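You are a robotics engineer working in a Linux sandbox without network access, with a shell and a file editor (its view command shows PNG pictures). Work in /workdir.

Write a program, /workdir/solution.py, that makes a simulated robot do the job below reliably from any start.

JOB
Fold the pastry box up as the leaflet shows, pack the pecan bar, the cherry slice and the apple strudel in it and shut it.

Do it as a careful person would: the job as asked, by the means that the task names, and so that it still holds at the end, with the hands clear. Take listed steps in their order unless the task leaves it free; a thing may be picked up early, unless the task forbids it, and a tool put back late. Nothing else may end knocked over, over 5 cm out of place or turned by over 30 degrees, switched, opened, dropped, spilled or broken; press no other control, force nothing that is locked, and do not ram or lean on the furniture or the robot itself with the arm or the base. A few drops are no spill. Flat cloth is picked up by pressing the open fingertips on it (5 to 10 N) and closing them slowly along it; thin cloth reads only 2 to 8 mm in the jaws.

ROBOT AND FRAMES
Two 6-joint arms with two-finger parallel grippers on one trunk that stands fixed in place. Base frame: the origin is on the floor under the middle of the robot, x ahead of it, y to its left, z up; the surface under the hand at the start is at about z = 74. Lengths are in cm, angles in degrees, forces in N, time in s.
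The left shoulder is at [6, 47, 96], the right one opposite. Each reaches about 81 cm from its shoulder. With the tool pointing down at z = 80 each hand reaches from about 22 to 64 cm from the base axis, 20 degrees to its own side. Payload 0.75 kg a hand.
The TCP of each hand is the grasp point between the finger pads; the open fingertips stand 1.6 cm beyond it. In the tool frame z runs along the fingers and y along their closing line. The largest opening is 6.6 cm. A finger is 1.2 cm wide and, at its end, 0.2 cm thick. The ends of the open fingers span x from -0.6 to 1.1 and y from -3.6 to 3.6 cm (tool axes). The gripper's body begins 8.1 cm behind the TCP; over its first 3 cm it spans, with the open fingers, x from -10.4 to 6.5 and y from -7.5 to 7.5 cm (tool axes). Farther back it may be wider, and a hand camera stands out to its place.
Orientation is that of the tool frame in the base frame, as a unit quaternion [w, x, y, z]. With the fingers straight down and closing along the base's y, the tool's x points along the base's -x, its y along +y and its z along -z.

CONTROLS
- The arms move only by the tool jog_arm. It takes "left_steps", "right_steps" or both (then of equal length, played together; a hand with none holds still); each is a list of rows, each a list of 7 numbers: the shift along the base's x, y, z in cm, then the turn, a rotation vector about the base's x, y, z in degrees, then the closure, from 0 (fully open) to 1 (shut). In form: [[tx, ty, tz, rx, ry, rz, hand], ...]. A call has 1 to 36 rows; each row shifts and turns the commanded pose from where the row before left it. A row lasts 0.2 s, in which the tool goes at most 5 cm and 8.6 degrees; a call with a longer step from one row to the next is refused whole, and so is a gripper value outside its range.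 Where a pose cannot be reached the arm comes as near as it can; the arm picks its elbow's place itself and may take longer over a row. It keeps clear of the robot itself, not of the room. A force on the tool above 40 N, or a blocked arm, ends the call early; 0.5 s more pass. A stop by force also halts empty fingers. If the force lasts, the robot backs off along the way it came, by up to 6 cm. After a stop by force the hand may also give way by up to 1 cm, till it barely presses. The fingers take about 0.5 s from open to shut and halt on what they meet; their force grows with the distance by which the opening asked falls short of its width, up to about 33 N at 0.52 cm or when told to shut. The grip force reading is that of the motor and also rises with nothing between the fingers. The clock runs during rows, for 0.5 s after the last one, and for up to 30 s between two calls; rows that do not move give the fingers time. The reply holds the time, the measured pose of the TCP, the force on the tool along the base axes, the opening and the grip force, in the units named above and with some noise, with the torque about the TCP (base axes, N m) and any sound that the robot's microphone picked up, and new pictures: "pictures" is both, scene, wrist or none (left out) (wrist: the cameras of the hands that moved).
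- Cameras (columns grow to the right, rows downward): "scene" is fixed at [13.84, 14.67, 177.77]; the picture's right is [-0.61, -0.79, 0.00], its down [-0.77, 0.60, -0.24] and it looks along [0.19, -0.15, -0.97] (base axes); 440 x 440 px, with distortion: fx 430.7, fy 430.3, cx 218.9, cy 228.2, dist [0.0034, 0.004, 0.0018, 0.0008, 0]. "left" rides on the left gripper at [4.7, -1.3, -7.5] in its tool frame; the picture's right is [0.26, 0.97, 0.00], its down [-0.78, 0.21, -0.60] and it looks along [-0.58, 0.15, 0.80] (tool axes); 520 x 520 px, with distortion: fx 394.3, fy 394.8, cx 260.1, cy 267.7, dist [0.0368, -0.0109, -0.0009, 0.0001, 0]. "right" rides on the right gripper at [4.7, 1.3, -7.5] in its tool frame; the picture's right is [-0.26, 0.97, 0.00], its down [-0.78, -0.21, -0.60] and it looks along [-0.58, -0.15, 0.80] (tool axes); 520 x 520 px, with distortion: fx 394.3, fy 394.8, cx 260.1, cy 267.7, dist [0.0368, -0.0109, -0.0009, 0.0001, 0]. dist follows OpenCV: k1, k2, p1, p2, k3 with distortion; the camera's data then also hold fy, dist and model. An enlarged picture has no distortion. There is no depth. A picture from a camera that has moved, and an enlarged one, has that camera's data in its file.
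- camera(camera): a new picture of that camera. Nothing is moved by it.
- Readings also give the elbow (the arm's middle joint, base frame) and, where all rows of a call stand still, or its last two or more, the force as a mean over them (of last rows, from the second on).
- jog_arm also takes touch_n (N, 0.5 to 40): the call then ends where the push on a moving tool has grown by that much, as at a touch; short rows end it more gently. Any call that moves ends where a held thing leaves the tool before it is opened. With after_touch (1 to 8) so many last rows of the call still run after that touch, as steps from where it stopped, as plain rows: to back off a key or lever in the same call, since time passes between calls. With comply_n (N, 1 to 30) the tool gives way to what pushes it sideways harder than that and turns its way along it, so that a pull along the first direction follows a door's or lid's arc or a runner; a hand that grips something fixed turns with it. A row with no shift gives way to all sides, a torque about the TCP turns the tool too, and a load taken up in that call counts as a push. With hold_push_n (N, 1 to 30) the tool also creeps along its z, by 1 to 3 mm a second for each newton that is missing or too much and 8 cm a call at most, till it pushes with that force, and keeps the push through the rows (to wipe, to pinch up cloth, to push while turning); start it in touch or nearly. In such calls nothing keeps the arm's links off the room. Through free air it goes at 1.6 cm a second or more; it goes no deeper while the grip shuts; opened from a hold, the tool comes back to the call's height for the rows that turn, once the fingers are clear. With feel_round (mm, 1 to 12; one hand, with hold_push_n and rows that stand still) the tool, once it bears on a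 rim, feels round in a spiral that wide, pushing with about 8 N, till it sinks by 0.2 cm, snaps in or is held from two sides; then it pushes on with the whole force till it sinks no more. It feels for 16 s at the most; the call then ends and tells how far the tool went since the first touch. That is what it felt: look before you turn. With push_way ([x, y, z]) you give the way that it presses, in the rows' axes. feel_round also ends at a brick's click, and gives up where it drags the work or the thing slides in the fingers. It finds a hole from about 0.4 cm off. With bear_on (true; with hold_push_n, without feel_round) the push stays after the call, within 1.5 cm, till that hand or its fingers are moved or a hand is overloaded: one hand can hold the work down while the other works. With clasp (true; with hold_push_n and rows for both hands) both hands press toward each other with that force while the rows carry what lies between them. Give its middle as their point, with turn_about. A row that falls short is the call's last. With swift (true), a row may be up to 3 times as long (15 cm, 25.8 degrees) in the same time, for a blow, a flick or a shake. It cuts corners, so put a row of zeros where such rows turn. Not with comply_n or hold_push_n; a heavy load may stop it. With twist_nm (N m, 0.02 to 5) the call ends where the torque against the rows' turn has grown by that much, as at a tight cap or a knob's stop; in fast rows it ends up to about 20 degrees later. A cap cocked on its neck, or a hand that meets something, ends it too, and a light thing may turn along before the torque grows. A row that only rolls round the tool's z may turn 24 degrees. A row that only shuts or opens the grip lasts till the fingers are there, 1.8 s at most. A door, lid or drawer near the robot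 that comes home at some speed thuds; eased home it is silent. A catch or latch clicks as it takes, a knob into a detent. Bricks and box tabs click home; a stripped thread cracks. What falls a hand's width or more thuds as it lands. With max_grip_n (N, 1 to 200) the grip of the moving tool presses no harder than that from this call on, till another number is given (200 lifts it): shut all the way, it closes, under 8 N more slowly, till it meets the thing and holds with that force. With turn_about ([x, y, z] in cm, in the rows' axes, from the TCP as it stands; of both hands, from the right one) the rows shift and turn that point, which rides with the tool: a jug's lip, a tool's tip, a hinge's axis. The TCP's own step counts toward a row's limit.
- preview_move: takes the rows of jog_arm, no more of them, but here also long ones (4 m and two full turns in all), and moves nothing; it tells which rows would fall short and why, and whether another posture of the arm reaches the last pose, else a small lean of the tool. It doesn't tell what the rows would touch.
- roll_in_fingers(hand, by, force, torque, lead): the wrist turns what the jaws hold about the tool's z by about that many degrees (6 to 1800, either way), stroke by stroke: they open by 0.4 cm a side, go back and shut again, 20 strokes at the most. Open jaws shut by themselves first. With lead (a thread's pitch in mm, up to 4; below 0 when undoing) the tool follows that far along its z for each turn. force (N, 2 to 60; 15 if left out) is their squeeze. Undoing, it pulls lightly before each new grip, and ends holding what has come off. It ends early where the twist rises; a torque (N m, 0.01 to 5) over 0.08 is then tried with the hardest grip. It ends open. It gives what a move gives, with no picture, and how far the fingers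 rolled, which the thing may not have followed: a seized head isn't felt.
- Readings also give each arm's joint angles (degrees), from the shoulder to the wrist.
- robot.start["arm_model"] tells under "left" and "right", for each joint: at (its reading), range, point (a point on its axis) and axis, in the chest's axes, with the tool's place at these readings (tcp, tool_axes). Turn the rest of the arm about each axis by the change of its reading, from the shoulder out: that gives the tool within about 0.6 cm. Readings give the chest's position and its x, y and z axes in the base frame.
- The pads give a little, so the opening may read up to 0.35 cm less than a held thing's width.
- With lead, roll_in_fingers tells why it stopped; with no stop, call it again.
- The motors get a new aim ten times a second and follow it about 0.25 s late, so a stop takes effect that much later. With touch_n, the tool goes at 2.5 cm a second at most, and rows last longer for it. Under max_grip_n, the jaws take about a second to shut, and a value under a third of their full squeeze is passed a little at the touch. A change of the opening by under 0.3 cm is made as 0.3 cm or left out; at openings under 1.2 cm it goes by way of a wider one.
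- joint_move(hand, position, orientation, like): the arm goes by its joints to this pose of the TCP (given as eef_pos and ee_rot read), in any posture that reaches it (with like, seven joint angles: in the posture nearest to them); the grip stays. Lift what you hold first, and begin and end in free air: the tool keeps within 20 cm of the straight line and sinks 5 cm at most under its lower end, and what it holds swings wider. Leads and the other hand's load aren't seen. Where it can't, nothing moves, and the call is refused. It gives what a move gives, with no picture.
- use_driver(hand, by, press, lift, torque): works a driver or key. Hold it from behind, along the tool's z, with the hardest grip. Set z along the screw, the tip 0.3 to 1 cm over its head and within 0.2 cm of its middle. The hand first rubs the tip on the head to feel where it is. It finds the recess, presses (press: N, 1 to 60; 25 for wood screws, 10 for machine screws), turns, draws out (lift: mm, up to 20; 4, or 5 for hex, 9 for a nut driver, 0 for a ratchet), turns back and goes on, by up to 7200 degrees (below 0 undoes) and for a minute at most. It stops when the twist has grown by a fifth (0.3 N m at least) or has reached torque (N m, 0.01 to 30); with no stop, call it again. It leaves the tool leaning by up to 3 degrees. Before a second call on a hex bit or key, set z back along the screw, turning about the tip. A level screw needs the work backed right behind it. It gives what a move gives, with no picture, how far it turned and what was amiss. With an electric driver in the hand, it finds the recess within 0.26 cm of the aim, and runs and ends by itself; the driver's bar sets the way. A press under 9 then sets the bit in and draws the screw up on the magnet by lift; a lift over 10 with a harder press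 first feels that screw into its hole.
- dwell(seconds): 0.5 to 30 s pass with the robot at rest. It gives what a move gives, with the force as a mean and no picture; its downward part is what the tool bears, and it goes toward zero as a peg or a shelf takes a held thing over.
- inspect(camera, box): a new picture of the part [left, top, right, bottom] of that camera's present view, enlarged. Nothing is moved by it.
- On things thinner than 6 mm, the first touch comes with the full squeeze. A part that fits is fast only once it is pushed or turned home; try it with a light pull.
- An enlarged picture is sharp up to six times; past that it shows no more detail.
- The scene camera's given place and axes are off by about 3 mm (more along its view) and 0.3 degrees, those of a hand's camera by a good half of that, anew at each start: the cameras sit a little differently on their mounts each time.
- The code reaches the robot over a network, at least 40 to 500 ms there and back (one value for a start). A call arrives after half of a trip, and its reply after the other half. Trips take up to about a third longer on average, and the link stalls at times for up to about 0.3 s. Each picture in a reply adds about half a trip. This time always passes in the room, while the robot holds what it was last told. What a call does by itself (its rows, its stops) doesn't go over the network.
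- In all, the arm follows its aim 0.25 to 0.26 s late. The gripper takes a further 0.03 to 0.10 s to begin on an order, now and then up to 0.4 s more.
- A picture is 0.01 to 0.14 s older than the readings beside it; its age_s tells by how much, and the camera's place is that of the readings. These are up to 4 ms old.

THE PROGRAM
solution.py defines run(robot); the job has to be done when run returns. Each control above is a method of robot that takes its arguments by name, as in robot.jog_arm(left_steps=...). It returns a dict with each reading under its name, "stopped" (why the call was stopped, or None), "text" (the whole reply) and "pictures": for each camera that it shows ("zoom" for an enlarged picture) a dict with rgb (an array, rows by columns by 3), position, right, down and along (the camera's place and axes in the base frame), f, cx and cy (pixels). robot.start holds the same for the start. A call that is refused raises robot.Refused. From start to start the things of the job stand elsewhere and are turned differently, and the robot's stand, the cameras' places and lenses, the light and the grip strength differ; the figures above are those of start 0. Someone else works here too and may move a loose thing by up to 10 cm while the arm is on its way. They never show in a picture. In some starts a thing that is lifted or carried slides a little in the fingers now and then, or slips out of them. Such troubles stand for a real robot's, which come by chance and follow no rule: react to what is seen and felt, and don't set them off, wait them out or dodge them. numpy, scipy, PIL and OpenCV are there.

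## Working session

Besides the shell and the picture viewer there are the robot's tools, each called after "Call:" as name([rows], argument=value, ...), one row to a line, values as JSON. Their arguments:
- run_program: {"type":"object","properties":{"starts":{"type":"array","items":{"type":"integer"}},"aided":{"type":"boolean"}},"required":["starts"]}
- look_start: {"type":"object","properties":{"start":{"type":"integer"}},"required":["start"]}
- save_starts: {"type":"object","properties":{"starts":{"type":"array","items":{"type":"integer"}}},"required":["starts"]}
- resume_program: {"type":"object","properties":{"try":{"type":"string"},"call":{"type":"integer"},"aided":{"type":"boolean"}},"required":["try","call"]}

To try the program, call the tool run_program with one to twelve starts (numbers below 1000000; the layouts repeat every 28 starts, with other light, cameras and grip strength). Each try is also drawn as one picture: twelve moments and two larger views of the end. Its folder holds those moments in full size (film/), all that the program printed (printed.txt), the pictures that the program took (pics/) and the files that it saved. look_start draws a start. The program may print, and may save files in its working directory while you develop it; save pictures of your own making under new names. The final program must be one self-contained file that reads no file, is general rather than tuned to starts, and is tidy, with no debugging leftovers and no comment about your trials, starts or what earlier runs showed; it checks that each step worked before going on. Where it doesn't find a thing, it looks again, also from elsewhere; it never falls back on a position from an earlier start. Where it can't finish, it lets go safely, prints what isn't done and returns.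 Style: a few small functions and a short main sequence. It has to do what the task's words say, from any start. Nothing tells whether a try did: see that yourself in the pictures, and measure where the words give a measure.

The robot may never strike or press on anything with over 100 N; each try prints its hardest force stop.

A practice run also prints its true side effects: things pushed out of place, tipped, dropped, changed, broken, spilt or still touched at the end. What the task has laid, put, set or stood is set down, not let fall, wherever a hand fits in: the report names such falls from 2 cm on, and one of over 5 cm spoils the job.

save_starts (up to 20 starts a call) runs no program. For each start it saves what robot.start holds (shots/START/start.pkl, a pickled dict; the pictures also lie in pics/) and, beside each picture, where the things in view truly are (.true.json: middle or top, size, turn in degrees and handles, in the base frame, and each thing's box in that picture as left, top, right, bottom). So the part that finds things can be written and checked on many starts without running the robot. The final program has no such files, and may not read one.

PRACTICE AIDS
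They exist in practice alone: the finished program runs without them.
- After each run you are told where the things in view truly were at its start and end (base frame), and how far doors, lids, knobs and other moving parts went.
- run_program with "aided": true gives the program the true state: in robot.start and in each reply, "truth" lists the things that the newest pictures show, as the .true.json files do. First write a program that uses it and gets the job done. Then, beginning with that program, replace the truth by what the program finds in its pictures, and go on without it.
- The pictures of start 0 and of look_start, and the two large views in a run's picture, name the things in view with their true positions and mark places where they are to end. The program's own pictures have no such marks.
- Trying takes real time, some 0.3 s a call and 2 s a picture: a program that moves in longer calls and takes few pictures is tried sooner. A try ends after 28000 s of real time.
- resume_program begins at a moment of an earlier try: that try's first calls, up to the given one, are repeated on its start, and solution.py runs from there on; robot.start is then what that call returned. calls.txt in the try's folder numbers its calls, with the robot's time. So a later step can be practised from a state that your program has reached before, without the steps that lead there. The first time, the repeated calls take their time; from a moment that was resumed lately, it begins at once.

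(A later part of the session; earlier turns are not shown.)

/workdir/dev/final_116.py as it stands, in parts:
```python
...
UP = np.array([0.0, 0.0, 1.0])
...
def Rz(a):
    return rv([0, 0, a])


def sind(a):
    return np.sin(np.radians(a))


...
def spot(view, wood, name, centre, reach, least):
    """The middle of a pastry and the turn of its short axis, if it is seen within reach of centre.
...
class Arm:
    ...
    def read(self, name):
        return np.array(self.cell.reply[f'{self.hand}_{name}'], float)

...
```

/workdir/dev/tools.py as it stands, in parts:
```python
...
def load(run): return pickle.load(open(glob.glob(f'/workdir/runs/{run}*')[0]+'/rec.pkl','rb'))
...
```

```bash
cd /workdir/dev; python3 fin.py; cp ../solution.py final_116.py; cat src/78_main.py
```

```text
undefined []
unused []
dev words []
1693 lines; longest 129


# ---------------------------------------------------------------- the job
def get_bearings(cell):
    """Finds the blank and the tray; seeing the blank from several sides shows each arm's errors."""
    find_blank(cell)
    inspect(cell, cell.left, 0, 10, 30, -30)
    park(cell.left)
    inspect(cell, cell.right, 0, -5, 34)
    inspect(cell, cell.right, 0, -8, 24, 30)
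    cell.tray = find_pastry(cell, 'cherry slice')
    park(cell.right)


def between_the_hands(cell):
    return clear_of_tray(cell, 21.5, [(39, y, -11) for y in np.arange(14.5, 22, 0.5)])


def within_lid_reach(cell):
    return clear_of_tray(cell, 11.5, [(41.2, y, 8 - 2 * y) for y in np.arange(4, 11, 0.5)])


def fold_sides(cell):
    """The blank is first slid to where the left hand reaches its left edge."""
    for _ in range(4):
        edge, pinch = cell.at(-12.9, 0, 0)[0], Pinch(cell, cell.left, 'left', 0, 4.5)
        shift = np.array([np.clip(edge, 28, 31) - edge, max(0, 15.5 - cell.box.p[1]), 0])
        if edge > 26 and pinch.room(pinch.side) > 8 or np.linalg.norm(shift) < 1 or pinch.angle > 70:
            break
        slide(cell, shift)
        inspect(cell, cell.left, 0, 0, 32)
    crease(cell, 'left', 0, 4.5, 134, 70)
    place_box(cell, between_the_hands(cell))
    crease(cell, 'right', 3, 4.5, 134, 70)


def fold_all_ears(cell):
    """The inner wall is raised a little first, while the hand that does it has room there."""
    crease(cell, 'inner', 0, 5.0, 100, 12)
    place_box(cell, between_the_hands(cell))
    inspect(cell, cell.left, 0, 9)
    fold_ears(cell, cell.left, cell.right, 'back')
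    lift_off(cell.right)
    park(cell.right)
    fold_ears(cell, cell.right, cell.left, 'front')


def fold_front(cell):
    if cell.box.angles['front'] < 20:
        lift_front(cell)
        cell.mark('lifted')  #dev
        park(cell.right)
        lift_off(cell.left)
    place_box(cell, clear_of_tray(cell, 12.5, [(38.6, y, 0) for y in np.arange(10, 15, 0.5)]))
    cell.mark('placed')  #dev
    if cell.box.angles['top'] < 78:
        lock_front(cell)
    park(cell.right)


def crease_lid(cell):
    """The flap and the left wing are to stand upright; the right wing is left springy, to hold the lid shut."""
    inspect(cell, cell.left, 0, 0)
    place_box(cell, within_lid_reach(cell), 10)
    crease(cell, 'flap', 0, 3.7, 170, 89)
    crease(cell, 'left wing', 23, 3.7, 152, 84)
    crease(cell, 'right wing', 23, 3.7, 116, 59)
    park(cell.left)


def pack_pastries(cell):
    inspect(cell, cell.right, 0, 0)
    for name in LANES:
        pack(cell, name)


def shut_box(cell):
    if not is_shut(cell):
        if cell.left.leeway(*way_to_wing(cell.left), *[lid_pose(cell.left, 91, *station) for station in WINGS_IN]) < 5:
            park(cell.right)
            place_box(cell, within_lid_reach(cell), 10)
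            park(cell.left)
        shut_lid(cell)
        cell.doubt(0.5, 2)
        for name in ('back', 'lid', 'flap', 'left wing', 'right wing'):
            cell.expect(name, 90, 5)
        if not is_shut(cell):
            raise Trouble('the lid does not stay shut')
    park(cell.right)


def any_of(*creases):
    return [{name: angle} for name in creases for angle in (5, 50, 90)]


# Each step, what it is for, and how the creases may stand after a trouble in it.
STEPS = ((get_bearings, 'finding the blank and the pastries', []),
         (fold_sides, 'folding the sides up', any_of('left', 'right')),
         (fold_all_ears, 'folding the ears in', any_of(*[name for name in CREASES if 'ear' in name])),
         (fold_front, 'locking the front wall', [{'front': 88, 'top': 30, 'inner': 110}, {'front': 50, 'top': 15, 'inner': 50}]),
         (crease_lid, "folding the lid's flap and wings", any_of('flap', 'left wing', 'right wing')),
         (pack_pastries, 'packing the pastries', []),
         (shut_box, 'shutting the lid', AJAR))


def let_go(cell):
    """Draws both hands back from the work, the one that holds it down last, and takes them aside."""
    for arm in sorted((cell.left, cell.right), key=lambda arm: -arm.load[2]):
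        with contextlib.suppress(Trouble):
            arm.push(np.zeros(3))
            arm.set_opening(min(OPEN, arm.read('opening') + 1.5))
            p, R = arm.goal()
            arm.move(*drawn_in(arm, p - 5 * R[:, 2], R), step=1)
        with contextlib.suppress(Trouble):
            park(arm)


def take_stock(cell, maybe):
    """Looks anew at where the box is and how its creases stand."""
    cell.doubt(1, 4, **{name.replace(' ', '_'): 8 for angles in maybe for name in angles})
    for arm in (cell.left, cell.right):
        inspect(cell, arm, 0, 4, 36, maybe=maybe)
        park(arm)


def attempt(cell, step, maybe):
    """Does a step, going at it again after a trouble. Gives the last trouble if it cannot be done."""
    trouble = None
    for _ in range(3):
        try:
            if trouble and cell.tray:
                take_stock(cell, maybe)
            return step(cell)
        except Trouble as error:
            trouble = error
            log('==== TROUBLE', cell.calls, error, traceback.format_exc()[-500:].replace('\n', '|'))  #dev
            let_go(cell)
    return trouble


def run(robot):
    cell = Cell(robot)
    for i, (step, _, maybe) in enumerate(STEPS):
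        trouble = attempt(cell, step, maybe)
        if trouble:
            print(f'Stopped, since {trouble}. Not done:', '; '.join(what for _, what, _ in STEPS[i:]) + '.')
            return
    print('The box is folded, packed and shut.')
```

```bash
cd /workdir/dev; cat > e22.py <<'E'
import glob,pickle,sys,numpy as np
src=open('final_116.py').read()
g={}
exec(src,g)
View=g['View']; spot=g['spot']; Rz=g['Rz']; UP=g['UP']; sind=g['sind']
from multiprocessing import Pool
def one(f):
    name,middle,yaw,wood,d=pickle.load(open(f,'rb'))
    v=View.__new__(View); v.__dict__.update(d)
    out=[]
    for sh in ((0,0),(1.5,0),(-1.5,0),(2.5,0),(-2.5,0),(4,0),(-4,0),(0,4.5),(0,-4.5),(2,3)):
        m=middle+Rz(yaw)@np.array([*sh,0.])
        found=spot(v,wood,name,m+0.6*UP,3,0.4)
        off=np.abs((found[0]-m)@Rz(yaw))[:2] if found else np.full(2,np.inf)
        rej=bool(np.any(off>(0.9,3)) or abs(sind(found[1]-yaw))>0.25)
        out.append('R' if rej else '.')
    return f,name,''.join(out)
with Pool(4) as p:
    for r in p.map(one,sorted(glob.glob('../runs/115_*/v_*.pkl'))): print(r)
E
time python3 e22.py
```

```text
('../runs/115_start124/v_28.pkl', 'pecan bar', '.RRRRRRRRR')
('../runs/115_start124/v_36.pkl', 'cherry slice', '.RRRRRRRRR')
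('../runs/115_start124/v_48.pkl', 'apple strudel', '.RRRRRRRRR')
('../runs/115_start125/v_25.pkl', 'pecan bar', '.RRRRRRRRR')
('../runs/115_start125/v_33.pkl', 'cherry slice', '.RRRRRRRRR')
('../runs/115_start125/v_44.pkl', 'apple strudel', '.RRRRRRRRR')
('../runs/115_start127/v_26.pkl', 'pecan bar', '.RRRRRRRRR')
('../runs/115_start127/v_34.pkl', 'cherry slice', '.RRRRRRRRR')
('../runs/115_start127/v_46.pkl', 'apple strudel', '.RRRRRRRRR')
('../runs/115_start128/v_30.pkl', 'pecan bar', '.RRRRRRRRR')
('../runs/115_start128/v_38.pkl', 'cherry slice', '.RRRRRRRRR')
('../runs/115_start128/v_48.pkl', 'apple strudel', '.RRRRRRRRR')
('../runs/115_start134/v_27.pkl', 'pecan bar', '.RRRRRRRRR')
('../runs/115_start134/v_35.pkl', 'cherry slice', '.RRRRRRRRR')
('../runs/115_start134/v_46.pkl', 'apple strudel', '.RRRRRRRRR')
('../runs/115_start29/v_29.pkl', 'pecan bar', '.RRRRRRRRR')
('../runs/115_start29/v_38.pkl', 'cherry slice', '.RRRRRRRRR')
('../runs/115_start29/v_51.pkl', 'apple strudel', '.RRRRRRRRR')
('../runs/115_start32/v_27.pkl', 'pecan bar', '.RRRRRRRRR')
('../runs/115_start32/v_36.pkl', 'cherry slice', '.RRRRRRRRR')
('../runs/115_start32/v_48.pkl', 'apple strudel', '.RRRRRRRRR')
('../runs/115_start35/v_29.pkl', 'pecan bar', '.RRRRRRRRR')
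('../runs/115_start35/v_40.pkl', 'cherry slice', '.RRRRRRRRR')
('../runs/115_start35/v_52.pkl', 'apple strudel', '.RRRRRRRRR')
real	0m28.139s
user	0m53.476s
sys	0m0.745s
```

Call:
run_program(starts=[136,137,138,139,140,141,142,143,144,145,146,147])

```text
start 136: the program ran to its end; ended at 1585 s after 881 calls; force stops 2, the hardest at 40 N; side effects: none; picture: runs/116_start136/film.png
truly, at the start (base frame, cm): pastry box middle [49.0, 17.8, 74.1], turned -20.0 degrees; pecan bar middle [51.2, -32.5, 75.6], turned 116.0 degrees; pastry box inside top [49.1, 18.0, 74.3], turned -20.0 degrees; cherry slice middle [47.9, -25.9, 75.5], turned 116.0 degrees; apple strudel middle [44.5, -19.3, 75.8], turned 114.0 degrees; pastry box left front ear middle [35.1, 10.7, 74.1], turned to -0.0 degrees (shut 90.0, open 0.0); pastry box inner wall middle [43.5, 2.5, 74.1], turned to -0.0 degrees (shut 90.0, open 0.0); pastry box wall top middle [44.3, 4.9, 74.1], turned to -0.0 degrees (shut 90.0, open 0.0); pastry box left side middle [39.0, 21.4, 74.1], turned to 0.0 degrees (shut 90.0, open 0.0); baking tray middle [47.9, -25.9, 74.5], turned 117.0 degrees; pastry box front wall middle [45.2, 7.3, 74.1], turned to -0.0 degrees (shut 90.0, open 0.0); pastry box left back ear middle [42.8, 31.9, 74.1], turned to 0.0 degrees (shut 90.0, open 0.0); pastry box right front ear middle [55.2, 3.4, 74.1], turned to -0.0 degrees (shut 90.0, open 0.0)
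truly, at the end (base frame, cm): pastry box middle [42.3, 2.4, 74.1], turned 0.0 degrees; pastry box inside top [42.3, 2.5, 74.3], turned 0.0 degrees; baking tray middle [47.9, -25.9, 74.5], turned 117.0 degrees; pastry box back wall middle [42.3, 11.2, 76.4], turned to 90.7 degrees (shut 90.0, open 0.0); pastry box wall top middle [42.3, -6.3, 78.7], turned to 86.7 degrees (shut 90.0, open 0.0); pastry box front wall middle [42.3, -6.6, 76.4], turned to 89.4 degrees (shut 90.0, open 0.0); pastry box inner wall middle [42.3, -5.9, 76.5], turned to 92.4 degrees (shut 90.0, open 0.0); pastry box left lid wing middle [34.3, 2.6, 76.6], turned to 87.6 degrees (shut 90.0, open 0.0); pastry box left side middle [33.9, 2.3, 76.4], turned to 89.6 degrees (shut 90.0, open 0.0); pastry box lid middle [42.3, 2.8, 78.3], turned to 91.5 degrees (shut 90.0, open 0.0)
truly, parts that move: pastry box left front ear turns from 90 (shut) to 0 (open) degrees: -0 at the start, -0 to 172 on the way, 89.6 at the end; pastry box inner wall turns from 90 (shut) to 0 (open) degrees: -0 at the start, -0 to 134.4 on the way, 92.4 at the end; pastry box wall top turns from 90 (shut) to 0 (open) degrees: -0 at the start, -0 to 88.3 on the way, 86.7 at the end; pastry box left side turns from 90 (shut) to 0 (open) degrees: 0 at the start, 0 to 127.7 on the way, 89.6 at the end; pastry box front wall turns from 90 (shut) to 0 (open) degrees: -0 at the start, -0.1 to 92 on the way, 89.4 at the end; pastry box left back ear turns from 90 (shut) to 0 (open) degrees: 0 at the start, 0 to 172 on the way, 96.6 at the end; pastry box right front ear turns from 90 (shut) to 0 (open) degrees: -0 at the start, -0 to 172 on the way, 89.6 at the end; pastry box back wall turns from 90 (shut) to 0 (open) degrees: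 -0 at the start, -1.5 to 91.2 on the way, 90.7 at the end
The box is folded, packed and shut.

start 137: the program ran to its end; ended at 1530 s after 853 calls; force stops 0; side effects: none; picture: runs/116_start137/film.png
truly, at the start (base frame, cm): pastry box middle [36.2, 15.9, 74.1], turned 14.0 degrees; pecan bar middle [50.7, -12.7, 75.6], turned -91.0 degrees; pastry box inside top [36.1, 16.0, 74.3], turned 14.0 degrees; cherry slice middle [50.7, -20.1, 75.5], turned -90.0 degrees; apple strudel middle [50.7, -27.5, 75.8], turned -93.0 degrees; pastry box left side middle [25.8, 13.3, 74.1], turned to 0.0 degrees (shut 90.0, open 0.0); pastry box front wall middle [38.9, 5.0, 74.1], turned to -0.0 degrees (shut 90.0, open 0.0); pastry box back wall middle [33.5, 26.7, 74.1], turned to -0.0 degrees (shut 90.0, open 0.0); pastry box left back ear middle [23.2, 24.1, 74.1], turned to 0.0 degrees (shut 90.0, open 0.0); pastry box left front ear middle [28.6, 2.2, 74.1], turned to -0.0 degrees (shut 90.0, open 0.0); pastry box wall top middle [39.5, 2.5, 74.1], turned to -0.0 degrees (shut 90.0, open 0.0); pastry box right side middle [46.5, 18.4, 74.1], turned to 0.0 degrees (shut 90.0, open 0.0); pastry box inner wall middle [40.1, 0.0, 74.1], turned to -0.0 degrees (shut 90.0, open 0.0); pastry box right back ear middle [43.8, 29.2, 74.1], turned to 0.0 degrees (shut 90.0, open 0.0); pastry box right front ear middle [49.3, 7.3, 74.1], turned to -0.0 degrees (shut 90.0, open 0.0); pastry box lid middle [30.9, 37.0, 74.1], turned to 0.0 degrees (shut 90.0, open 0.0)
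truly, at the end (base frame, cm): pastry box middle [40.3, 2.1, 74.1], turned 2.0 degrees; pastry box inside top [40.3, 2.3, 74.3], turned 2.0 degrees; pastry box back wall middle [40.0, 11.0, 76.4], turned to 90.6 degrees (shut 90.0, open 0.0); pastry box wall top middle [40.6, -6.5, 78.7], turned to 85.6 degrees (shut 90.0, open 0.0); baking tray middle [50.7, -20.1, 74.5], turned -90.0 degrees; pastry box front wall middle [40.6, -6.8, 76.4], turned to 89.4 degrees (shut 90.0, open 0.0); pastry box inner wall middle [40.5, -6.1, 76.5], turned to 93.5 degrees (shut 90.0, open 0.0); pastry box lid flap middle [40.5, -5.6, 76.2], turned to 93.6 degrees (shut 90.0, open 0.0); pastry box left lid wing middle [32.2, 2.0, 76.6], turned to 87.6 degrees (shut 90.0, open 0.0); pastry box lid middle [40.3, 2.5, 78.3], turned to 91.6 degrees (shut 90.0, open 0.0); pastry box left side middle [31.9, 1.8, 76.4], turned to 89.5 degrees (shut 90.0, open 0.0)
truly, parts that move: pastry box left side turns from 90 (shut) to 0 (open) degrees: 0 at the start, 0 to 135.4 on the way, 89.5 at the end; pastry box front wall turns from 90 (shut) to 0 (open) degrees: -0 at the start, -0.1 to 90.6 on the way, 89.4 at the end; pastry box back wall turns from 90 (shut) to 0 (open) degrees: -0 at the start, -1.5 to 90.9 on the way, 90.6 at the end; pastry box left back ear turns from 90 (shut) to 0 (open) degrees: 0 at the start, -2 to 172 on the way, 93.8 at the end; pastry box left front ear turns from 90 (shut) to 0 (open) degrees: -0 at the start, -2 to 172 on the way, 89.6 at the end; pastry box wall top turns from 90 (shut) to 0 (open) degrees: -0 at the start, -0.1 to 86.8 on the way, 85.6 at the end; pastry box right side turns from 90 (shut) to 0 (open) degrees: 0 at the start, 0 to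 134.9 on the way, 89.5 at the end; pastry box inner wall turns from 90 (shut) to 0 (open) degrees: -0 at the start, -0 to 122.5 on the way, 93.5 at the end
The box is folded, packed and shut.

start 138: the program ran to its end; ended at 1512 s after 904 calls; force stops 1, the hardest at 40 N; side effects: none; picture: runs/116_start138/film.png
truly, at the start (base frame, cm): pastry box middle [46.4, 1.3, 74.1], turned 0.0 degrees; pecan bar middle [56.6, -30.7, 75.6], turned 162.0 degrees; pastry box inside top [46.4, 1.5, 74.3], turned 0.0 degrees; cherry slice middle [49.5, -28.5, 75.5], turned 162.0 degrees; apple strudel middle [42.4, -26.4, 75.8], turned 160.0 degrees; pastry box left side middle [35.7, 1.3, 74.1], turned to 0.0 degrees (shut 90.0, open 0.0); baking tray middle [49.5, -28.5, 74.5], turned 163.0 degrees; pastry box left back ear middle [35.8, 12.4, 74.1], turned to 0.0 degrees (shut 90.0, open 0.0); pastry box left front ear middle [35.8, -10.1, 74.1], turned to -0.0 degrees (shut 90.0, open 0.0); pastry box inner wall middle [46.4, -15.0, 74.1], turned to -0.0 degrees (shut 90.0, open 0.0); pastry box back wall middle [46.4, 12.5, 74.1], turned to -0.0 degrees (shut 90.0, open 0.0); pastry box wall top middle [46.4, -12.4, 74.1], turned to -0.0 degrees (shut 90.0, open 0.0); pastry box left lid wing middle [36.7, 23.5, 74.1], turned to 0.0 degrees (shut 90.0, open 0.0); pastry box front wall middle [46.4, -9.8, 74.1], turned to -0.0 degrees (shut 90.0, open 0.0); pastry box lid middle [46.4, 23.2, 74.1], turned to 0.0 degrees (shut 90.0, open 0.0); pastry box right side middle [57.1, 1.3, 74.1], turned to 0.0 degrees (shut 90.0, open 0.0)
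truly, at the end (base frame, cm): pastry box middle [40.7, 3.5, 74.1], turned 3.0 degrees; pecan bar middle [45.5, 4.1, 75.5], turned -176.0 degrees; pastry box inside top [40.7, 3.7, 74.3], turned 3.0 degrees; cherry slice middle [40.9, 4.4, 75.4], turned -177.0 degrees; apple strudel middle [36.3, 3.3, 75.7], turned -177.0 degrees; pastry box lid flap middle [38.9, 33.7, 76.0], turned to 90.8 degrees (shut 90.0, open 0.0); pastry box left lid wing middle [31.4, 25.2, 75.9], turned to 86.3 degrees (shut 90.0, open 0.0); pastry box lid middle [39.4, 25.3, 74.2], turned to -0.0 degrees (shut 90.0, open 0.0); pastry box right lid wing middle [48.0, 26.1, 75.7], turned to 66.3 degrees (shut 90.0, open 0.0); baking tray middle [49.5, -28.5, 74.5], turned 163.0 degrees; pastry box left back ear middle [34.3, 11.6, 76.4], turned to 93.1 degrees (shut 90.0, open 0.0); pastry box back wall middle [40.1, 14.7, 74.2], turned to 0.0 degrees (shut 90.0, open 0.0); pastry box right back ear middle [46.1, 12.3, 76.4], turned to 93.1 degrees (shut 90.0, open 0.0); pastry box wall top middle [41.2, -5.0, 78.7], turned to 87.5 degrees (shut 90.0, open 0.0); pastry box front wall middle [41.2, -5.4, 76.4], turned to 89.3 degrees (shut 90.0, open 0.0); pastry box inner wall middle [41.2, -4.7, 76.5], turned to 91.6 degrees (shut 90.0, open 0.0)
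truly, parts that move: pastry box left side turns from 90 (shut) to 0 (open) degrees: 0 at the start, 0 to 130.1 on the way, 89 at the end; pastry box left back ear turns from 90 (shut) to 0 (open) degrees: 0 at the start, -1.4 to 172 on the way, 93.1 at the end; pastry box left front ear turns from 90 (shut) to 0 (open) degrees: -0 at the start, -1.3 to 172 on the way, 89.6 at the end; pastry box inner wall turns from 90 (shut) to 0 (open) degrees: -0 at the start, -0.2 to 123.1 on the way, 91.6 at the end; pastry box back wall turns from 90 (shut) to 0 (open) degrees: -0 at the start, -1.4 to 0.1 on the way, 0 at the end; pastry box wall top turns from 90 (shut) to 0 (open) degrees: -0 at the start, -0 to 88.6 on the way, 87.5 at the end; pastry box left lid wing turns from 90 (shut) to 0 (open) degrees: 0 at the start, 0 to 153.9 on the way, 86.3 at the end; pastry box front wall turns from 90 (shut) to 0 (open) degrees: -0 at the start, -0.1 to 91 on the way, 89.3 at the end
The box is folded, packed and shut.

start 139: the program ran to its end; ended at 1912 s after 1031 calls; force stops 0; side effects: none; picture: runs/116_start139/film.png
truly, at the start (base frame, cm): pastry box middle [30.4, 7.1, 74.1], turned -17.0 degrees; pecan bar middle [30.2, -38.1, 75.6], turned -23.0 degrees; pastry box inside top [30.4, 7.3, 74.3], turned -17.0 degrees; cherry slice middle [37.0, -41.0, 75.5], turned -23.0 degrees; apple strudel middle [43.8, -43.8, 75.8], turned -25.0 degrees; pastry box front wall middle [27.1, -3.6, 74.1], turned to -0.0 degrees (shut 90.0, open 0.0); pastry box wall top middle [26.4, -6.0, 74.1], turned to -0.0 degrees (shut 90.0, open 0.0); pastry box inner wall middle [25.7, -8.5, 74.1], turned to -0.0 degrees (shut 90.0, open 0.0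); pastry box right front ear middle [37.3, -6.9, 74.1], turned to -0.0 degrees (shut 90.0, open 0.0); baking tray middle [37.0, -41.0, 74.5], turned -23.0 degrees; pastry box right side middle [40.6, 4.1, 74.1], turned to 0.0 degrees (shut 90.0, open 0.0); pastry box left side middle [20.2, 10.2, 74.1], turned to 0.0 degrees (shut 90.0, open 0.0); pastry box back wall middle [33.6, 17.8, 74.1], turned to -0.0 degrees (shut 90.0, open 0.0); pastry box right back ear middle [43.8, 14.7, 74.1], turned to 0.0 degrees (shut 90.0, open 0.0); pastry box left back ear middle [23.4, 20.9, 74.1], turned to 0.0 degrees (shut 90.0, open 0.0); pastry box lid middle [36.7, 28.0, 74.1], turned to 0.0 degrees (shut 90.0, open 0.0)
truly, at the end (base frame, cm): pastry box inside top [40.2, 2.9, 74.3], turned 9.0 degrees; baking tray middle [37.0, -41.0, 74.5], turned -23.0 degrees; pastry box back wall middle [38.9, 11.5, 76.4], turned to 90.7 degrees (shut 90.0, open 0.0); pastry box wall top middle [41.5, -5.8, 78.7], turned to 85.6 degrees (shut 90.0, open 0.0); pastry box front wall middle [41.6, -6.1, 76.4], turned to 89.4 degrees (shut 90.0, open 0.0); pastry box lid middle [40.2, 3.2, 78.3], turned to 91.6 degrees (shut 90.0, open 0.0); pastry box inner wall middle [41.5, -5.4, 76.5], turned to 93.5 degrees (shut 90.0, open 0.0); pastry box left lid wing middle [32.3, 1.7, 76.6], turned to 87.6 degrees (shut 90.0, open 0.0); pastry box lid flap middle [41.4, -5.0, 76.2], turned to 92.9 degrees (shut 90.0, open 0.0); pastry box left side middle [31.9, 1.5, 76.4], turned to 89.5 degrees (shut 90.0, open 0.0); yellow t-shirt middle [51.0, 60.2, 76.2], its own corners (two of the hem, then the upper outer ends) [[53.3, 55.1, 74.3], [50.4, 60.6, 74.2], [57.2, 63.4, 74.1], [39.5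, 55.8, 74.1]], the middle of its top edge [47.5, 64.7, 74.2], 22% lying open; pastry box right lid wing middle [48.1, 4.1, 76.6], turned to 87.6 degrees (shut 90.0, open 0.0); pastry box right side middle [48.5, 4.0, 76.4], turned to 89.5 degrees (shut 90.0, open 0.0)
truly, parts that move: pastry box front wall turns from 90 (shut) to 0 (open) degrees: -0 at the start, -0.1 to 91.4 on the way, 89.4 at the end; pastry box wall top turns from 90 (shut) to 0 (open) degrees: -0 at the start, -0 to 86.9 on the way, 85.6 at the end; pastry box inner wall turns from 90 (shut) to 0 (open) degrees: -0 at the start, -0.1 to 121.9 on the way, 93.5 at the end; pastry box right front ear turns from 90 (shut) to 0 (open) degrees: -0 at the start, -2.7 to 172 on the way, 89.6 at the end; pastry box right side turns from 90 (shut) to 0 (open) degrees: 0 at the start, 0 to 135.8 on the way, 89.5 at the end; pastry box left side turns from 90 (shut) to 0 (open) degrees: 0 at the start, 0 to 132 on the way, 89.5 at the end; pastry box back wall turns from 90 (shut) to 0 (open) degrees: -0 at the start, -1.5 to 90.9 on the way, 90.7 at the end; pastry box right back ear turns from 90 (shut) to 0 (open) degrees: 0 at the start, -2.7 to 172 on the way, 94.7 at the end
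The box is folded, packed and shut.

start 140: the program ran to its end; ended at 1706 s after 936 calls; force stops 0; side effects: pastry tray was pushed out of place; picture: runs/116_start140/film.png
truly, at the start (base frame, cm): pastry box middle [35.0, 13.6, 74.1], turned 14.0 degrees; pecan bar middle [49.4, -17.7, 75.6], turned -166.0 degrees; pastry box inside top [35.0, 13.8, 74.3], turned 14.0 degrees; cherry slice middle [42.3, -19.5, 75.5], turned -166.0 degrees; apple strudel middle [35.1, -21.3, 75.8], turned -168.0 degrees; pastry box left side middle [24.7, 11.0, 74.1], turned to 0.0 degrees (shut 90.0, open 0.0); pastry box front wall middle [37.7, 2.8, 74.1], turned to -0.0 degrees (shut 90.0, open 0.0); pastry box wall top middle [38.4, 0.3, 74.1], turned to -0.0 degrees (shut 90.0, open 0.0); pastry box right side middle [45.4, 16.2, 74.1], turned to 0.0 degrees (shut 90.0, open 0.0); pastry box left front ear middle [27.5, -0.1, 74.1], turned to -0.0 degrees (shut 90.0, open 0.0); pastry box back wall middle [32.3, 24.4, 74.1], turned to -0.0 degrees (shut 90.0, open 0.0); pastry box inner wall middle [39.0, -2.2, 74.1], turned to -0.0 degrees (shut 90.0, open 0.0); pastry box left back ear middle [22.0, 21.8, 74.1], turned to 0.0 degrees (shut 90.0, open 0.0); baking tray middle [42.3, -19.5, 74.5], turned -166.0 degrees; pastry box right front ear middle [48.1, 5.1, 74.1], turned to -0.0 degrees (shut 90.0, open 0.0); pastry box right back ear middle [42.6, 27.0, 74.1], turned to 0.0 degrees (shut 90.0, open 0.0)
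truly, at the end (base frame, cm): pastry box middle [40.9, 3.2, 74.1], turned -2.0 degrees; pastry box inside top [40.9, 3.3, 74.3], turned -2.0 degrees; baking tray middle [40.0, -37.6, 74.5], turned 179.0 degrees; pastry box back wall middle [41.2, 12.0, 76.4], turned to 90.7 degrees (shut 90.0, open 0.0); pastry box wall top middle [40.5, -5.4, 78.7], turned to 86.6 degrees (shut 90.0, open 0.0); pastry box left lid wing middle [32.9, 3.7, 76.6], turned to 87.6 degrees (shut 90.0, open 0.0); pastry box left side middle [32.5, 3.5, 76.4], turned to 89.6 degrees (shut 90.0, open 0.0); pastry box lid middle [40.9, 3.6, 78.3], turned to 91.5 degrees (shut 90.0, open 0.0); pastry box front wall middle [40.5, -5.8, 76.4], turned to 89.4 degrees (shut 90.0, open 0.0); pastry box inner wall middle [40.5, -5.1, 76.5], turned to 92.5 degrees (shut 90.0, open 0.0); pastry box lid flap middle [40.6, -4.6, 76.2], turned to 91.7 degrees (shut 90.0, open 0.0); pastry box right lid wing middle [48.9, 3.0, 76.6], turned to 87.6 degrees (shut 90.0, open 0.0); pastry box right side middle [49.3, 2.8, 76.4], turned to 89.6 degrees (shut 90.0, open 0.0)
truly, parts that move: pastry box left side turns from 90 (shut) to 0 (open) degrees: 0 at the start, 0 to 134.9 on the way, 89.6 at the end; pastry box front wall turns from 90 (shut) to 0 (open) degrees: -0 at the start, -0.1 to 92.8 on the way, 89.4 at the end; pastry box wall top turns from 90 (shut) to 0 (open) degrees: -0 at the start, -0 to 87.8 on the way, 86.6 at the end; pastry box right side turns from 90 (shut) to 0 (open) degrees: 0 at the start, 0 to 130.6 on the way, 89.6 at the end; pastry box left front ear turns from 90 (shut) to 0 (open) degrees: -0 at the start, -1.3 to 172 on the way, 89.6 at the end; pastry box back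 wall turns from 90 (shut) to 0 (open) degrees: -0 at the start, -1.4 to 90.9 on the way, 90.7 at the end; pastry box inner wall turns from 90 (shut) to 0 (open) degrees: -0 at the start, -0 to 121.4 on the way, 92.5 at the end; pastry box left back ear turns from 90 (shut) to 0 (open) degrees: 0 at the start, -1.3 to 172 on the way, 95.8 at the end
The box is folded, packed and shut.

start 141: the program ran to its end; ended at 1884 s after 913 calls; force stops 0; side effects: none; picture: runs/116_start141/film.png
truly, at the start (base frame, cm): pastry box middle [47.7, 18.9, 74.1], turned 6.0 degrees; pecan bar middle [64.5, -15.1, 75.6], turned -179.0 degrees; pastry box inside top [47.7, 19.1, 74.3], turned 6.0 degrees; cherry slice middle [57.1, -15.3, 75.5], turned -179.0 degrees; apple strudel middle [49.7, -15.6, 75.8], turned 179.0 degrees; pastry box left side middle [37.1, 17.8, 74.1], turned to 0.0 degrees (shut 90.0, open 0.0); pastry box left back ear middle [36.0, 28.8, 74.1], turned to 0.0 degrees (shut 90.0, open 0.0); pastry box back wall middle [46.5, 30.0, 74.1], turned to -0.0 degrees (shut 90.0, open 0.0); pastry box left front ear middle [38.3, 6.4, 74.1], turned to -0.0 degrees (shut 90.0, open 0.0); pastry box front wall middle [48.9, 7.8, 74.1], turned to -0.0 degrees (shut 90.0, open 0.0); pastry box right side middle [58.3, 20.0, 74.1], turned to 0.0 degrees (shut 90.0, open 0.0); pastry box left lid wing middle [35.7, 39.9, 74.1], turned to 0.0 degrees (shut 90.0, open 0.0); pastry box wall top middle [49.1, 5.2, 74.1], turned to -0.0 degrees (shut 90.0, open 0.0); pastry box right back ear middle [57.1, 31.1, 74.1], turned to 0.0 degrees (shut 90.0, open 0.0); pastry box lid middle [45.4, 40.6, 74.1], turned to 0.0 degrees (shut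 90.0, open 0.0); pastry box inner wall middle [49.4, 2.7, 74.1], turned to -0.0 degrees (shut 90.0, open 0.0)
truly, at the end (base frame, cm): pastry box middle [41.6, 2.8, 74.1], turned -3.0 degrees; pastry box inside top [41.6, 3.0, 74.3], turned -3.0 degrees; pastry box left back ear middle [36.2, 11.4, 76.4], turned to 96.6 degrees (shut 90.0, open 0.0); pastry box back wall middle [42.1, 11.7, 76.4], turned to 90.8 degrees (shut 90.0, open 0.0); pastry box wall top middle [41.2, -5.8, 78.7], turned to 87.7 degrees (shut 90.0, open 0.0); pastry box left lid wing middle [33.6, 3.4, 76.6], turned to 87.6 degrees (shut 90.0, open 0.0); pastry box front wall middle [41.2, -6.1, 76.4], turned to 89.4 degrees (shut 90.0, open 0.0); pastry box left side middle [33.2, 3.3, 76.4], turned to 89.6 degrees (shut 90.0, open 0.0); pastry box inner wall middle [41.2, -5.4, 76.5], turned to 91.4 degrees (shut 90.0, open 0.0); pastry box lid middle [41.7, 3.3, 78.3], turned to 91.5 degrees (shut 90.0, open 0.0); baking tray middle [57.1, -15.3, 74.5], turned -178.0 degrees; pastry box right lid wing middle [49.7, 2.7, 76.6], turned to 87.6 degrees (shut 90.0, open 0.0)
truly, parts that move: pastry box left side turns from 90 (shut) to 0 (open) degrees: 0 at the start, 0 to 133.2 on the way, 89.6 at the end; pastry box left back ear turns from 90 (shut) to 0 (open) degrees: 0 at the start, -1.3 to 172 on the way, 96.6 at the end; pastry box back wall turns from 90 (shut) to 0 (open) degrees: -0 at the start, -2.4 to 91.1 on the way, 90.8 at the end; pastry box left front ear turns from 90 (shut) to 0 (open) degrees: -0 at the start, -1.3 to 172 on the way, 89.6 at the end; pastry box front wall turns from 90 (shut) to 0 (open) degrees: -0 at the start, -0.1 to 93.1 on the way, 89.4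 at the end; pastry box right side turns from 90 (shut) to 0 (open) degrees: 0 at the start, 0 to 134.1 on the way, 89.6 at the end; pastry box left lid wing turns from 90 (shut) to 0 (open) degrees: 0 at the start, 0 to 156.5 on the way, 87.6 at the end; pastry box wall top turns from 90 (shut) to 0 (open) degrees: -0 at the start, -0 to 88 on the way, 87.7 at the end
The box is folded, packed and shut.

start 142: the program ran to its end; ended at 1620 s after 863 calls; force stops 0; side effects: none; picture: runs/116_start142/film.png
truly, at the start (base frame, cm): pastry box middle [39.3, 11.8, 74.1], turned -11.0 degrees; pecan bar middle [43.8, -25.0, 75.6], turned 165.0 degrees; pastry box inside top [39.3, 11.9, 74.3], turned -11.0 degrees; cherry slice middle [36.6, -23.2, 75.5], turned 165.0 degrees; apple strudel middle [29.5, -21.4, 75.8], turned 163.0 degrees; baking tray middle [36.6, -23.2, 74.5], turned 166.0 degrees; pastry box left front ear middle [26.7, 2.6, 74.1], turned to -0.0 degrees (shut 90.0, open 0.0); pastry box left side middle [28.8, 13.8, 74.1], turned to 0.0 degrees (shut 90.0, open 0.0); pastry box front wall middle [37.2, 0.8, 74.1], turned to -0.0 degrees (shut 90.0, open 0.0); pastry box wall top middle [36.7, -1.7, 74.1], turned to -0.0 degrees (shut 90.0, open 0.0); pastry box inner wall middle [36.2, -4.2, 74.1], turned to -0.0 degrees (shut 90.0, open 0.0); pastry box right front ear middle [47.6, -1.5, 74.1], turned to -0.0 degrees (shut 90.0, open 0.0); pastry box left back ear middle [31.0, 24.7, 74.1], turned to 0.0 degrees (shut 90.0, open 0.0); pastry box back wall middle [41.4, 22.7, 74.1], turned to -0.0 degrees (shut 90.0, open 0.0); pastry box right side middle [49.8, 9.7, 74.1], turned to 0.0 degrees (shut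 90.0, open 0.0); pastry box right back ear middle [51.9, 20.7, 74.1], turned to 0.0 degrees (shut 90.0, open 0.0)
truly, at the end (base frame, cm): pastry box middle [41.2, 3.0, 74.1], turned 1.0 degrees; pastry box inside top [41.2, 3.1, 74.3], turned 1.0 degrees; baking tray middle [36.6, -23.2, 74.5], turned 166.0 degrees; pastry box back wall middle [41.0, 11.8, 76.4], turned to 90.6 degrees (shut 90.0, open 0.0); pastry box wall top middle [41.3, -5.6, 78.7], turned to 86.1 degrees (shut 90.0, open 0.0); pastry box front wall middle [41.3, -6.0, 76.4], turned to 89.4 degrees (shut 90.0, open 0.0); pastry box left lid wing middle [33.1, 3.1, 76.6], turned to 87.6 degrees (shut 90.0, open 0.0); pastry box lid middle [41.2, 3.4, 78.3], turned to 91.6 degrees (shut 90.0, open 0.0); pastry box left side middle [32.8, 2.8, 76.4], turned to 89.5 degrees (shut 90.0, open 0.0); pastry box inner wall middle [41.3, -5.3, 76.5], turned to 93.0 degrees (shut 90.0, open 0.0); pastry box lid flap middle [41.3, -4.9, 76.2], turned to 91.2 degrees (shut 90.0, open 0.0); pastry box right lid wing middle [49.2, 3.3, 76.6], turned to 87.6 degrees (shut 90.0, open 0.0); pastry box right side middle [49.6, 3.1, 76.4], turned to 89.5 degrees (shut 90.0, open 0.0)
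truly, parts that move: pastry box left front ear turns from 90 (shut) to 0 (open) degrees: -0 at the start, -1.3 to 172 on the way, 89.6 at the end; pastry box left side turns from 90 (shut) to 0 (open) degrees: 0 at the start, 0 to 133.5 on the way, 89.5 at the end; pastry box front wall turns from 90 (shut) to 0 (open) degrees: -0 at the start, -0.1 to 94.2 on the way, 89.4 at the end; pastry box wall top turns from 90 (shut) to 0 (open) degrees: -0 at the start, -0 to 86.4 on the way, 86.1 at the end; pastry box inner wall turns from 90 (shut) to 0 (open) degrees: -0 at the start, -0 to 127.7 on the way, 93 at the end; pastry box right front ear turns from 90 (shut) to 0 (open) degrees: -0 at the start, -1 to 172 on the way, 89.6 at the end; pastry box left back ear turns from 90 (shut) to 0 (open) degrees: 0 at the start, -1.3 to 172 on the way, 92.8 at the end; pastry box back wall turns from 90 (shut) to 0 (open) degrees: -0 at the start, -1.7 to 90.8 on the way, 90.6 at the end
The box is folded, packed and shut.

start 143: the program ran to its end; ended at 2134 s after 1119 calls; force stops 0; side effects: apple strudel was dropped, not set down; apple strudel was let fall 7 cm into its place; picture: runs/116_start143/film.png
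truly, at the start (base frame, cm): pastry box middle [40.9, 9.1, 74.1], turned -43.0 degrees; pecan bar middle [57.4, -26.8, 75.6], turned -139.0 degrees; pastry box inside top [41.0, 9.2, 74.3], turned -43.0 degrees; cherry slice middle [51.9, -31.7, 75.5], turned -139.0 degrees; apple strudel middle [46.3, -36.6, 75.8], turned -141.0 degrees; pastry box front wall middle [33.3, 1.0, 74.1], turned to -0.0 degrees (shut 90.0, open 0.0); pastry box wall top middle [31.5, -0.9, 74.1], turned to -0.0 degrees (shut 90.0, open 0.0); pastry box left front ear middle [25.3, 8.1, 74.1], turned to -0.0 degrees (shut 90.0, open 0.0); pastry box inner wall middle [29.7, -2.8, 74.1], turned to -0.0 degrees (shut 90.0, open 0.0); pastry box left side middle [33.2, 16.4, 74.1], turned to 0.0 degrees (shut 90.0, open 0.0); pastry box right front ear middle [40.8, -6.5, 74.1], turned to -0.0 degrees (shut 90.0, open 0.0); pastry box right side middle [48.7, 1.8, 74.1], turned to 0.0 degrees (shut 90.0, open 0.0); pastry box back wall middle [48.6, 17.2, 74.1], turned to -0.0 degrees (shut 90.0, open 0.0); pastry box left back ear middle [40.8, 24.5, 74.1], turned to 0.0 degrees (shut 90.0, open 0.0); pastry box right back ear middle [56.3, 9.9, 74.1], turned to 0.0 degrees (shut 90.0, open 0.0); baking tray middle [51.9, -31.7, 74.5], turned -138.0 degrees
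truly, at the end (base frame, cm): pastry box inside top [43.4, 2.3, 74.3], turned 2.0 degrees; baking tray middle [51.9, -31.7, 74.5], turned -138.0 degrees; pastry box back wall middle [43.1, 11.0, 76.4], turned to 90.8 degrees (shut 90.0, open 0.0); pastry box wall top middle [43.8, -6.5, 78.7], turned to 88.5 degrees (shut 90.0, open 0.0); pastry box front wall middle [43.8, -6.8, 76.4], turned to 89.3 degrees (shut 90.0, open 0.0); pastry box inner wall middle [43.8, -6.1, 76.5], turned to 90.6 degrees (shut 90.0, open 0.0); pastry box left lid wing middle [35.4, 2.0, 76.6], turned to 87.6 degrees (shut 90.0, open 0.0); pastry box left side middle [35.0, 1.8, 76.4], turned to 89.6 degrees (shut 90.0, open 0.0); pastry box lid middle [43.4, 2.6, 78.3], turned to 91.5 degrees (shut 90.0, open 0.0)
truly, parts that move: pastry box front wall turns from 90 (shut) to 0 (open) degrees: -0 at the start, -0.1 to 92.5 on the way, 89.3 at the end; pastry box wall top turns from 90 (shut) to 0 (open) degrees: -0 at the start, -0.5 to 90 on the way, 88.5 at the end; pastry box left front ear turns from 90 (shut) to 0 (open) degrees: -0 at the start, -0.2 to 172 on the way, 89.6 at the end; pastry box inner wall turns from 90 (shut) to 0 (open) degrees: -0 at the start, -0 to 122.5 on the way, 90.6 at the end; pastry box left side turns from 90 (shut) to 0 (open) degrees: 0 at the start, 0 to 129.4 on the way, 89.6 at the end; pastry box right front ear turns from 90 (shut) to 0 (open) degrees: -0 at the start, -1.4 to 172 on the way, 89.6 at the end; pastry box right side turns from 90 (shut) to 0 (open) degrees: 0 at the start, 0 to 134.9 on the way, 89.6 at the end; pastry box back wall turns from 90 (shut) to 0 (open) degrees: -0 at the start, -1.5 to 91.2 on the way, 90.8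 at the end
The box is folded, packed and shut.

start 144: the program ran to its end; ended at 1597 s after 901 calls; force stops 0; side effects: none; picture: runs/116_start144/film.png
truly, at the start (base frame, cm): pastry box middle [31.2, 8.5, 74.1], turned -6.0 degrees; pecan bar middle [42.4, -25.1, 75.6], turned 4.0 degrees; pastry box inside top [31.2, 8.7, 74.3], turned -6.0 degrees; cherry slice middle [49.8, -24.6, 75.5], turned 4.0 degrees; apple strudel middle [57.2, -24.0, 75.8], turned 2.0 degrees; pastry box left side middle [20.6, 9.6, 74.1], turned to 0.0 degrees (shut 90.0, open 0.0); pastry box front wall middle [30.1, -2.6, 74.1], turned to -0.0 degrees (shut 90.0, open 0.0); pastry box wall top middle [29.8, -5.2, 74.1], turned to -0.0 degrees (shut 90.0, open 0.0); pastry box left front ear middle [19.5, -1.8, 74.1], turned to -0.0 degrees (shut 90.0, open 0.0); pastry box right side middle [41.8, 7.4, 74.1], turned to 0.0 degrees (shut 90.0, open 0.0); pastry box back wall middle [32.4, 19.6, 74.1], turned to -0.0 degrees (shut 90.0, open 0.0); pastry box inner wall middle [29.6, -7.7, 74.1], turned to -0.0 degrees (shut 90.0, open 0.0); pastry box left back ear middle [21.8, 20.6, 74.1], turned to 0.0 degrees (shut 90.0, open 0.0); pastry box right front ear middle [40.7, -4.0, 74.1], turned to -0.0 degrees (shut 90.0, open 0.0); pastry box right back ear middle [43.0, 18.5, 74.1], turned to 0.0 degrees (shut 90.0, open 0.0); baking tray middle [49.8, -24.6, 74.5], turned 4.0 degrees
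truly, at the end (base frame, cm): pastry box middle [43.1, 0.4, 74.1], turned -5.0 degrees; pastry box inside top [43.2, 0.6, 74.3], turned -5.0 degrees; baking tray middle [49.8, -24.6, 74.5], turned 4.0 degrees; pastry box left back ear middle [38.0, 9.1, 76.4], turned to 98.1 degrees (shut 90.0, open 0.0); pastry box wall top middle [42.4, -8.1, 78.7], turned to 85.3 degrees (shut 90.0, open 0.0); pastry box back wall middle [43.9, 9.3, 76.4], turned to 90.8 degrees (shut 90.0, open 0.0); pastry box front wall middle [42.4, -8.5, 76.4], turned to 89.4 degrees (shut 90.0, open 0.0); pastry box inner wall middle [42.4, -7.8, 76.5], turned to 93.8 degrees (shut 90.0, open 0.0); pastry box lid flap middle [42.5, -7.4, 76.2], turned to 89.6 degrees (shut 90.0, open 0.0); pastry box left lid wing middle [35.2, 1.3, 76.6], turned to 87.6 degrees (shut 90.0, open 0.0); pastry box left side middle [34.8, 1.2, 76.4], turned to 89.6 degrees (shut 90.0, open 0.0); pastry box lid middle [43.2, 0.9, 78.3], turned to 91.4 degrees (shut 90.0, open 0.0)
truly, parts that move: pastry box left side turns from 90 (shut) to 0 (open) degrees: 0 at the start, 0 to 129.3 on the way, 89.6 at the end; pastry box front wall turns from 90 (shut) to 0 (open) degrees: -0 at the start, -0.1 to 93.4 on the way, 89.4 at the end; pastry box wall top turns from 90 (shut) to 0 (open) degrees: -0 at the start, -0 to 86.9 on the way, 85.3 at the end; pastry box left front ear turns from 90 (shut) to 0 (open) degrees: -0 at the start, -0 to 172 on the way, 89.6 at the end; pastry box right side turns from 90 (shut) to 0 (open) degrees: 0 at the start, 0 to 133.4 on the way, 89.6 at the end; pastry box back wall turns from 90 (shut) to 0 (open) degrees: -0 at the start, -1.6 to 91.3 on the way, 90.8 at the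 end; pastry box inner wall turns from 90 (shut) to 0 (open) degrees: -0 at the start, -0 to 131.6 on the way, 93.8 at the end; pastry box left back ear turns from 90 (shut) to 0 (open) degrees: 0 at the start, 0 to 172 on the way, 98.1 at the end
The box is folded, packed and shut.

start 145: the program ran to its end; ended at 1718 s after 833 calls; force stops 0; side effects: none; picture: runs/116_start145/film.png
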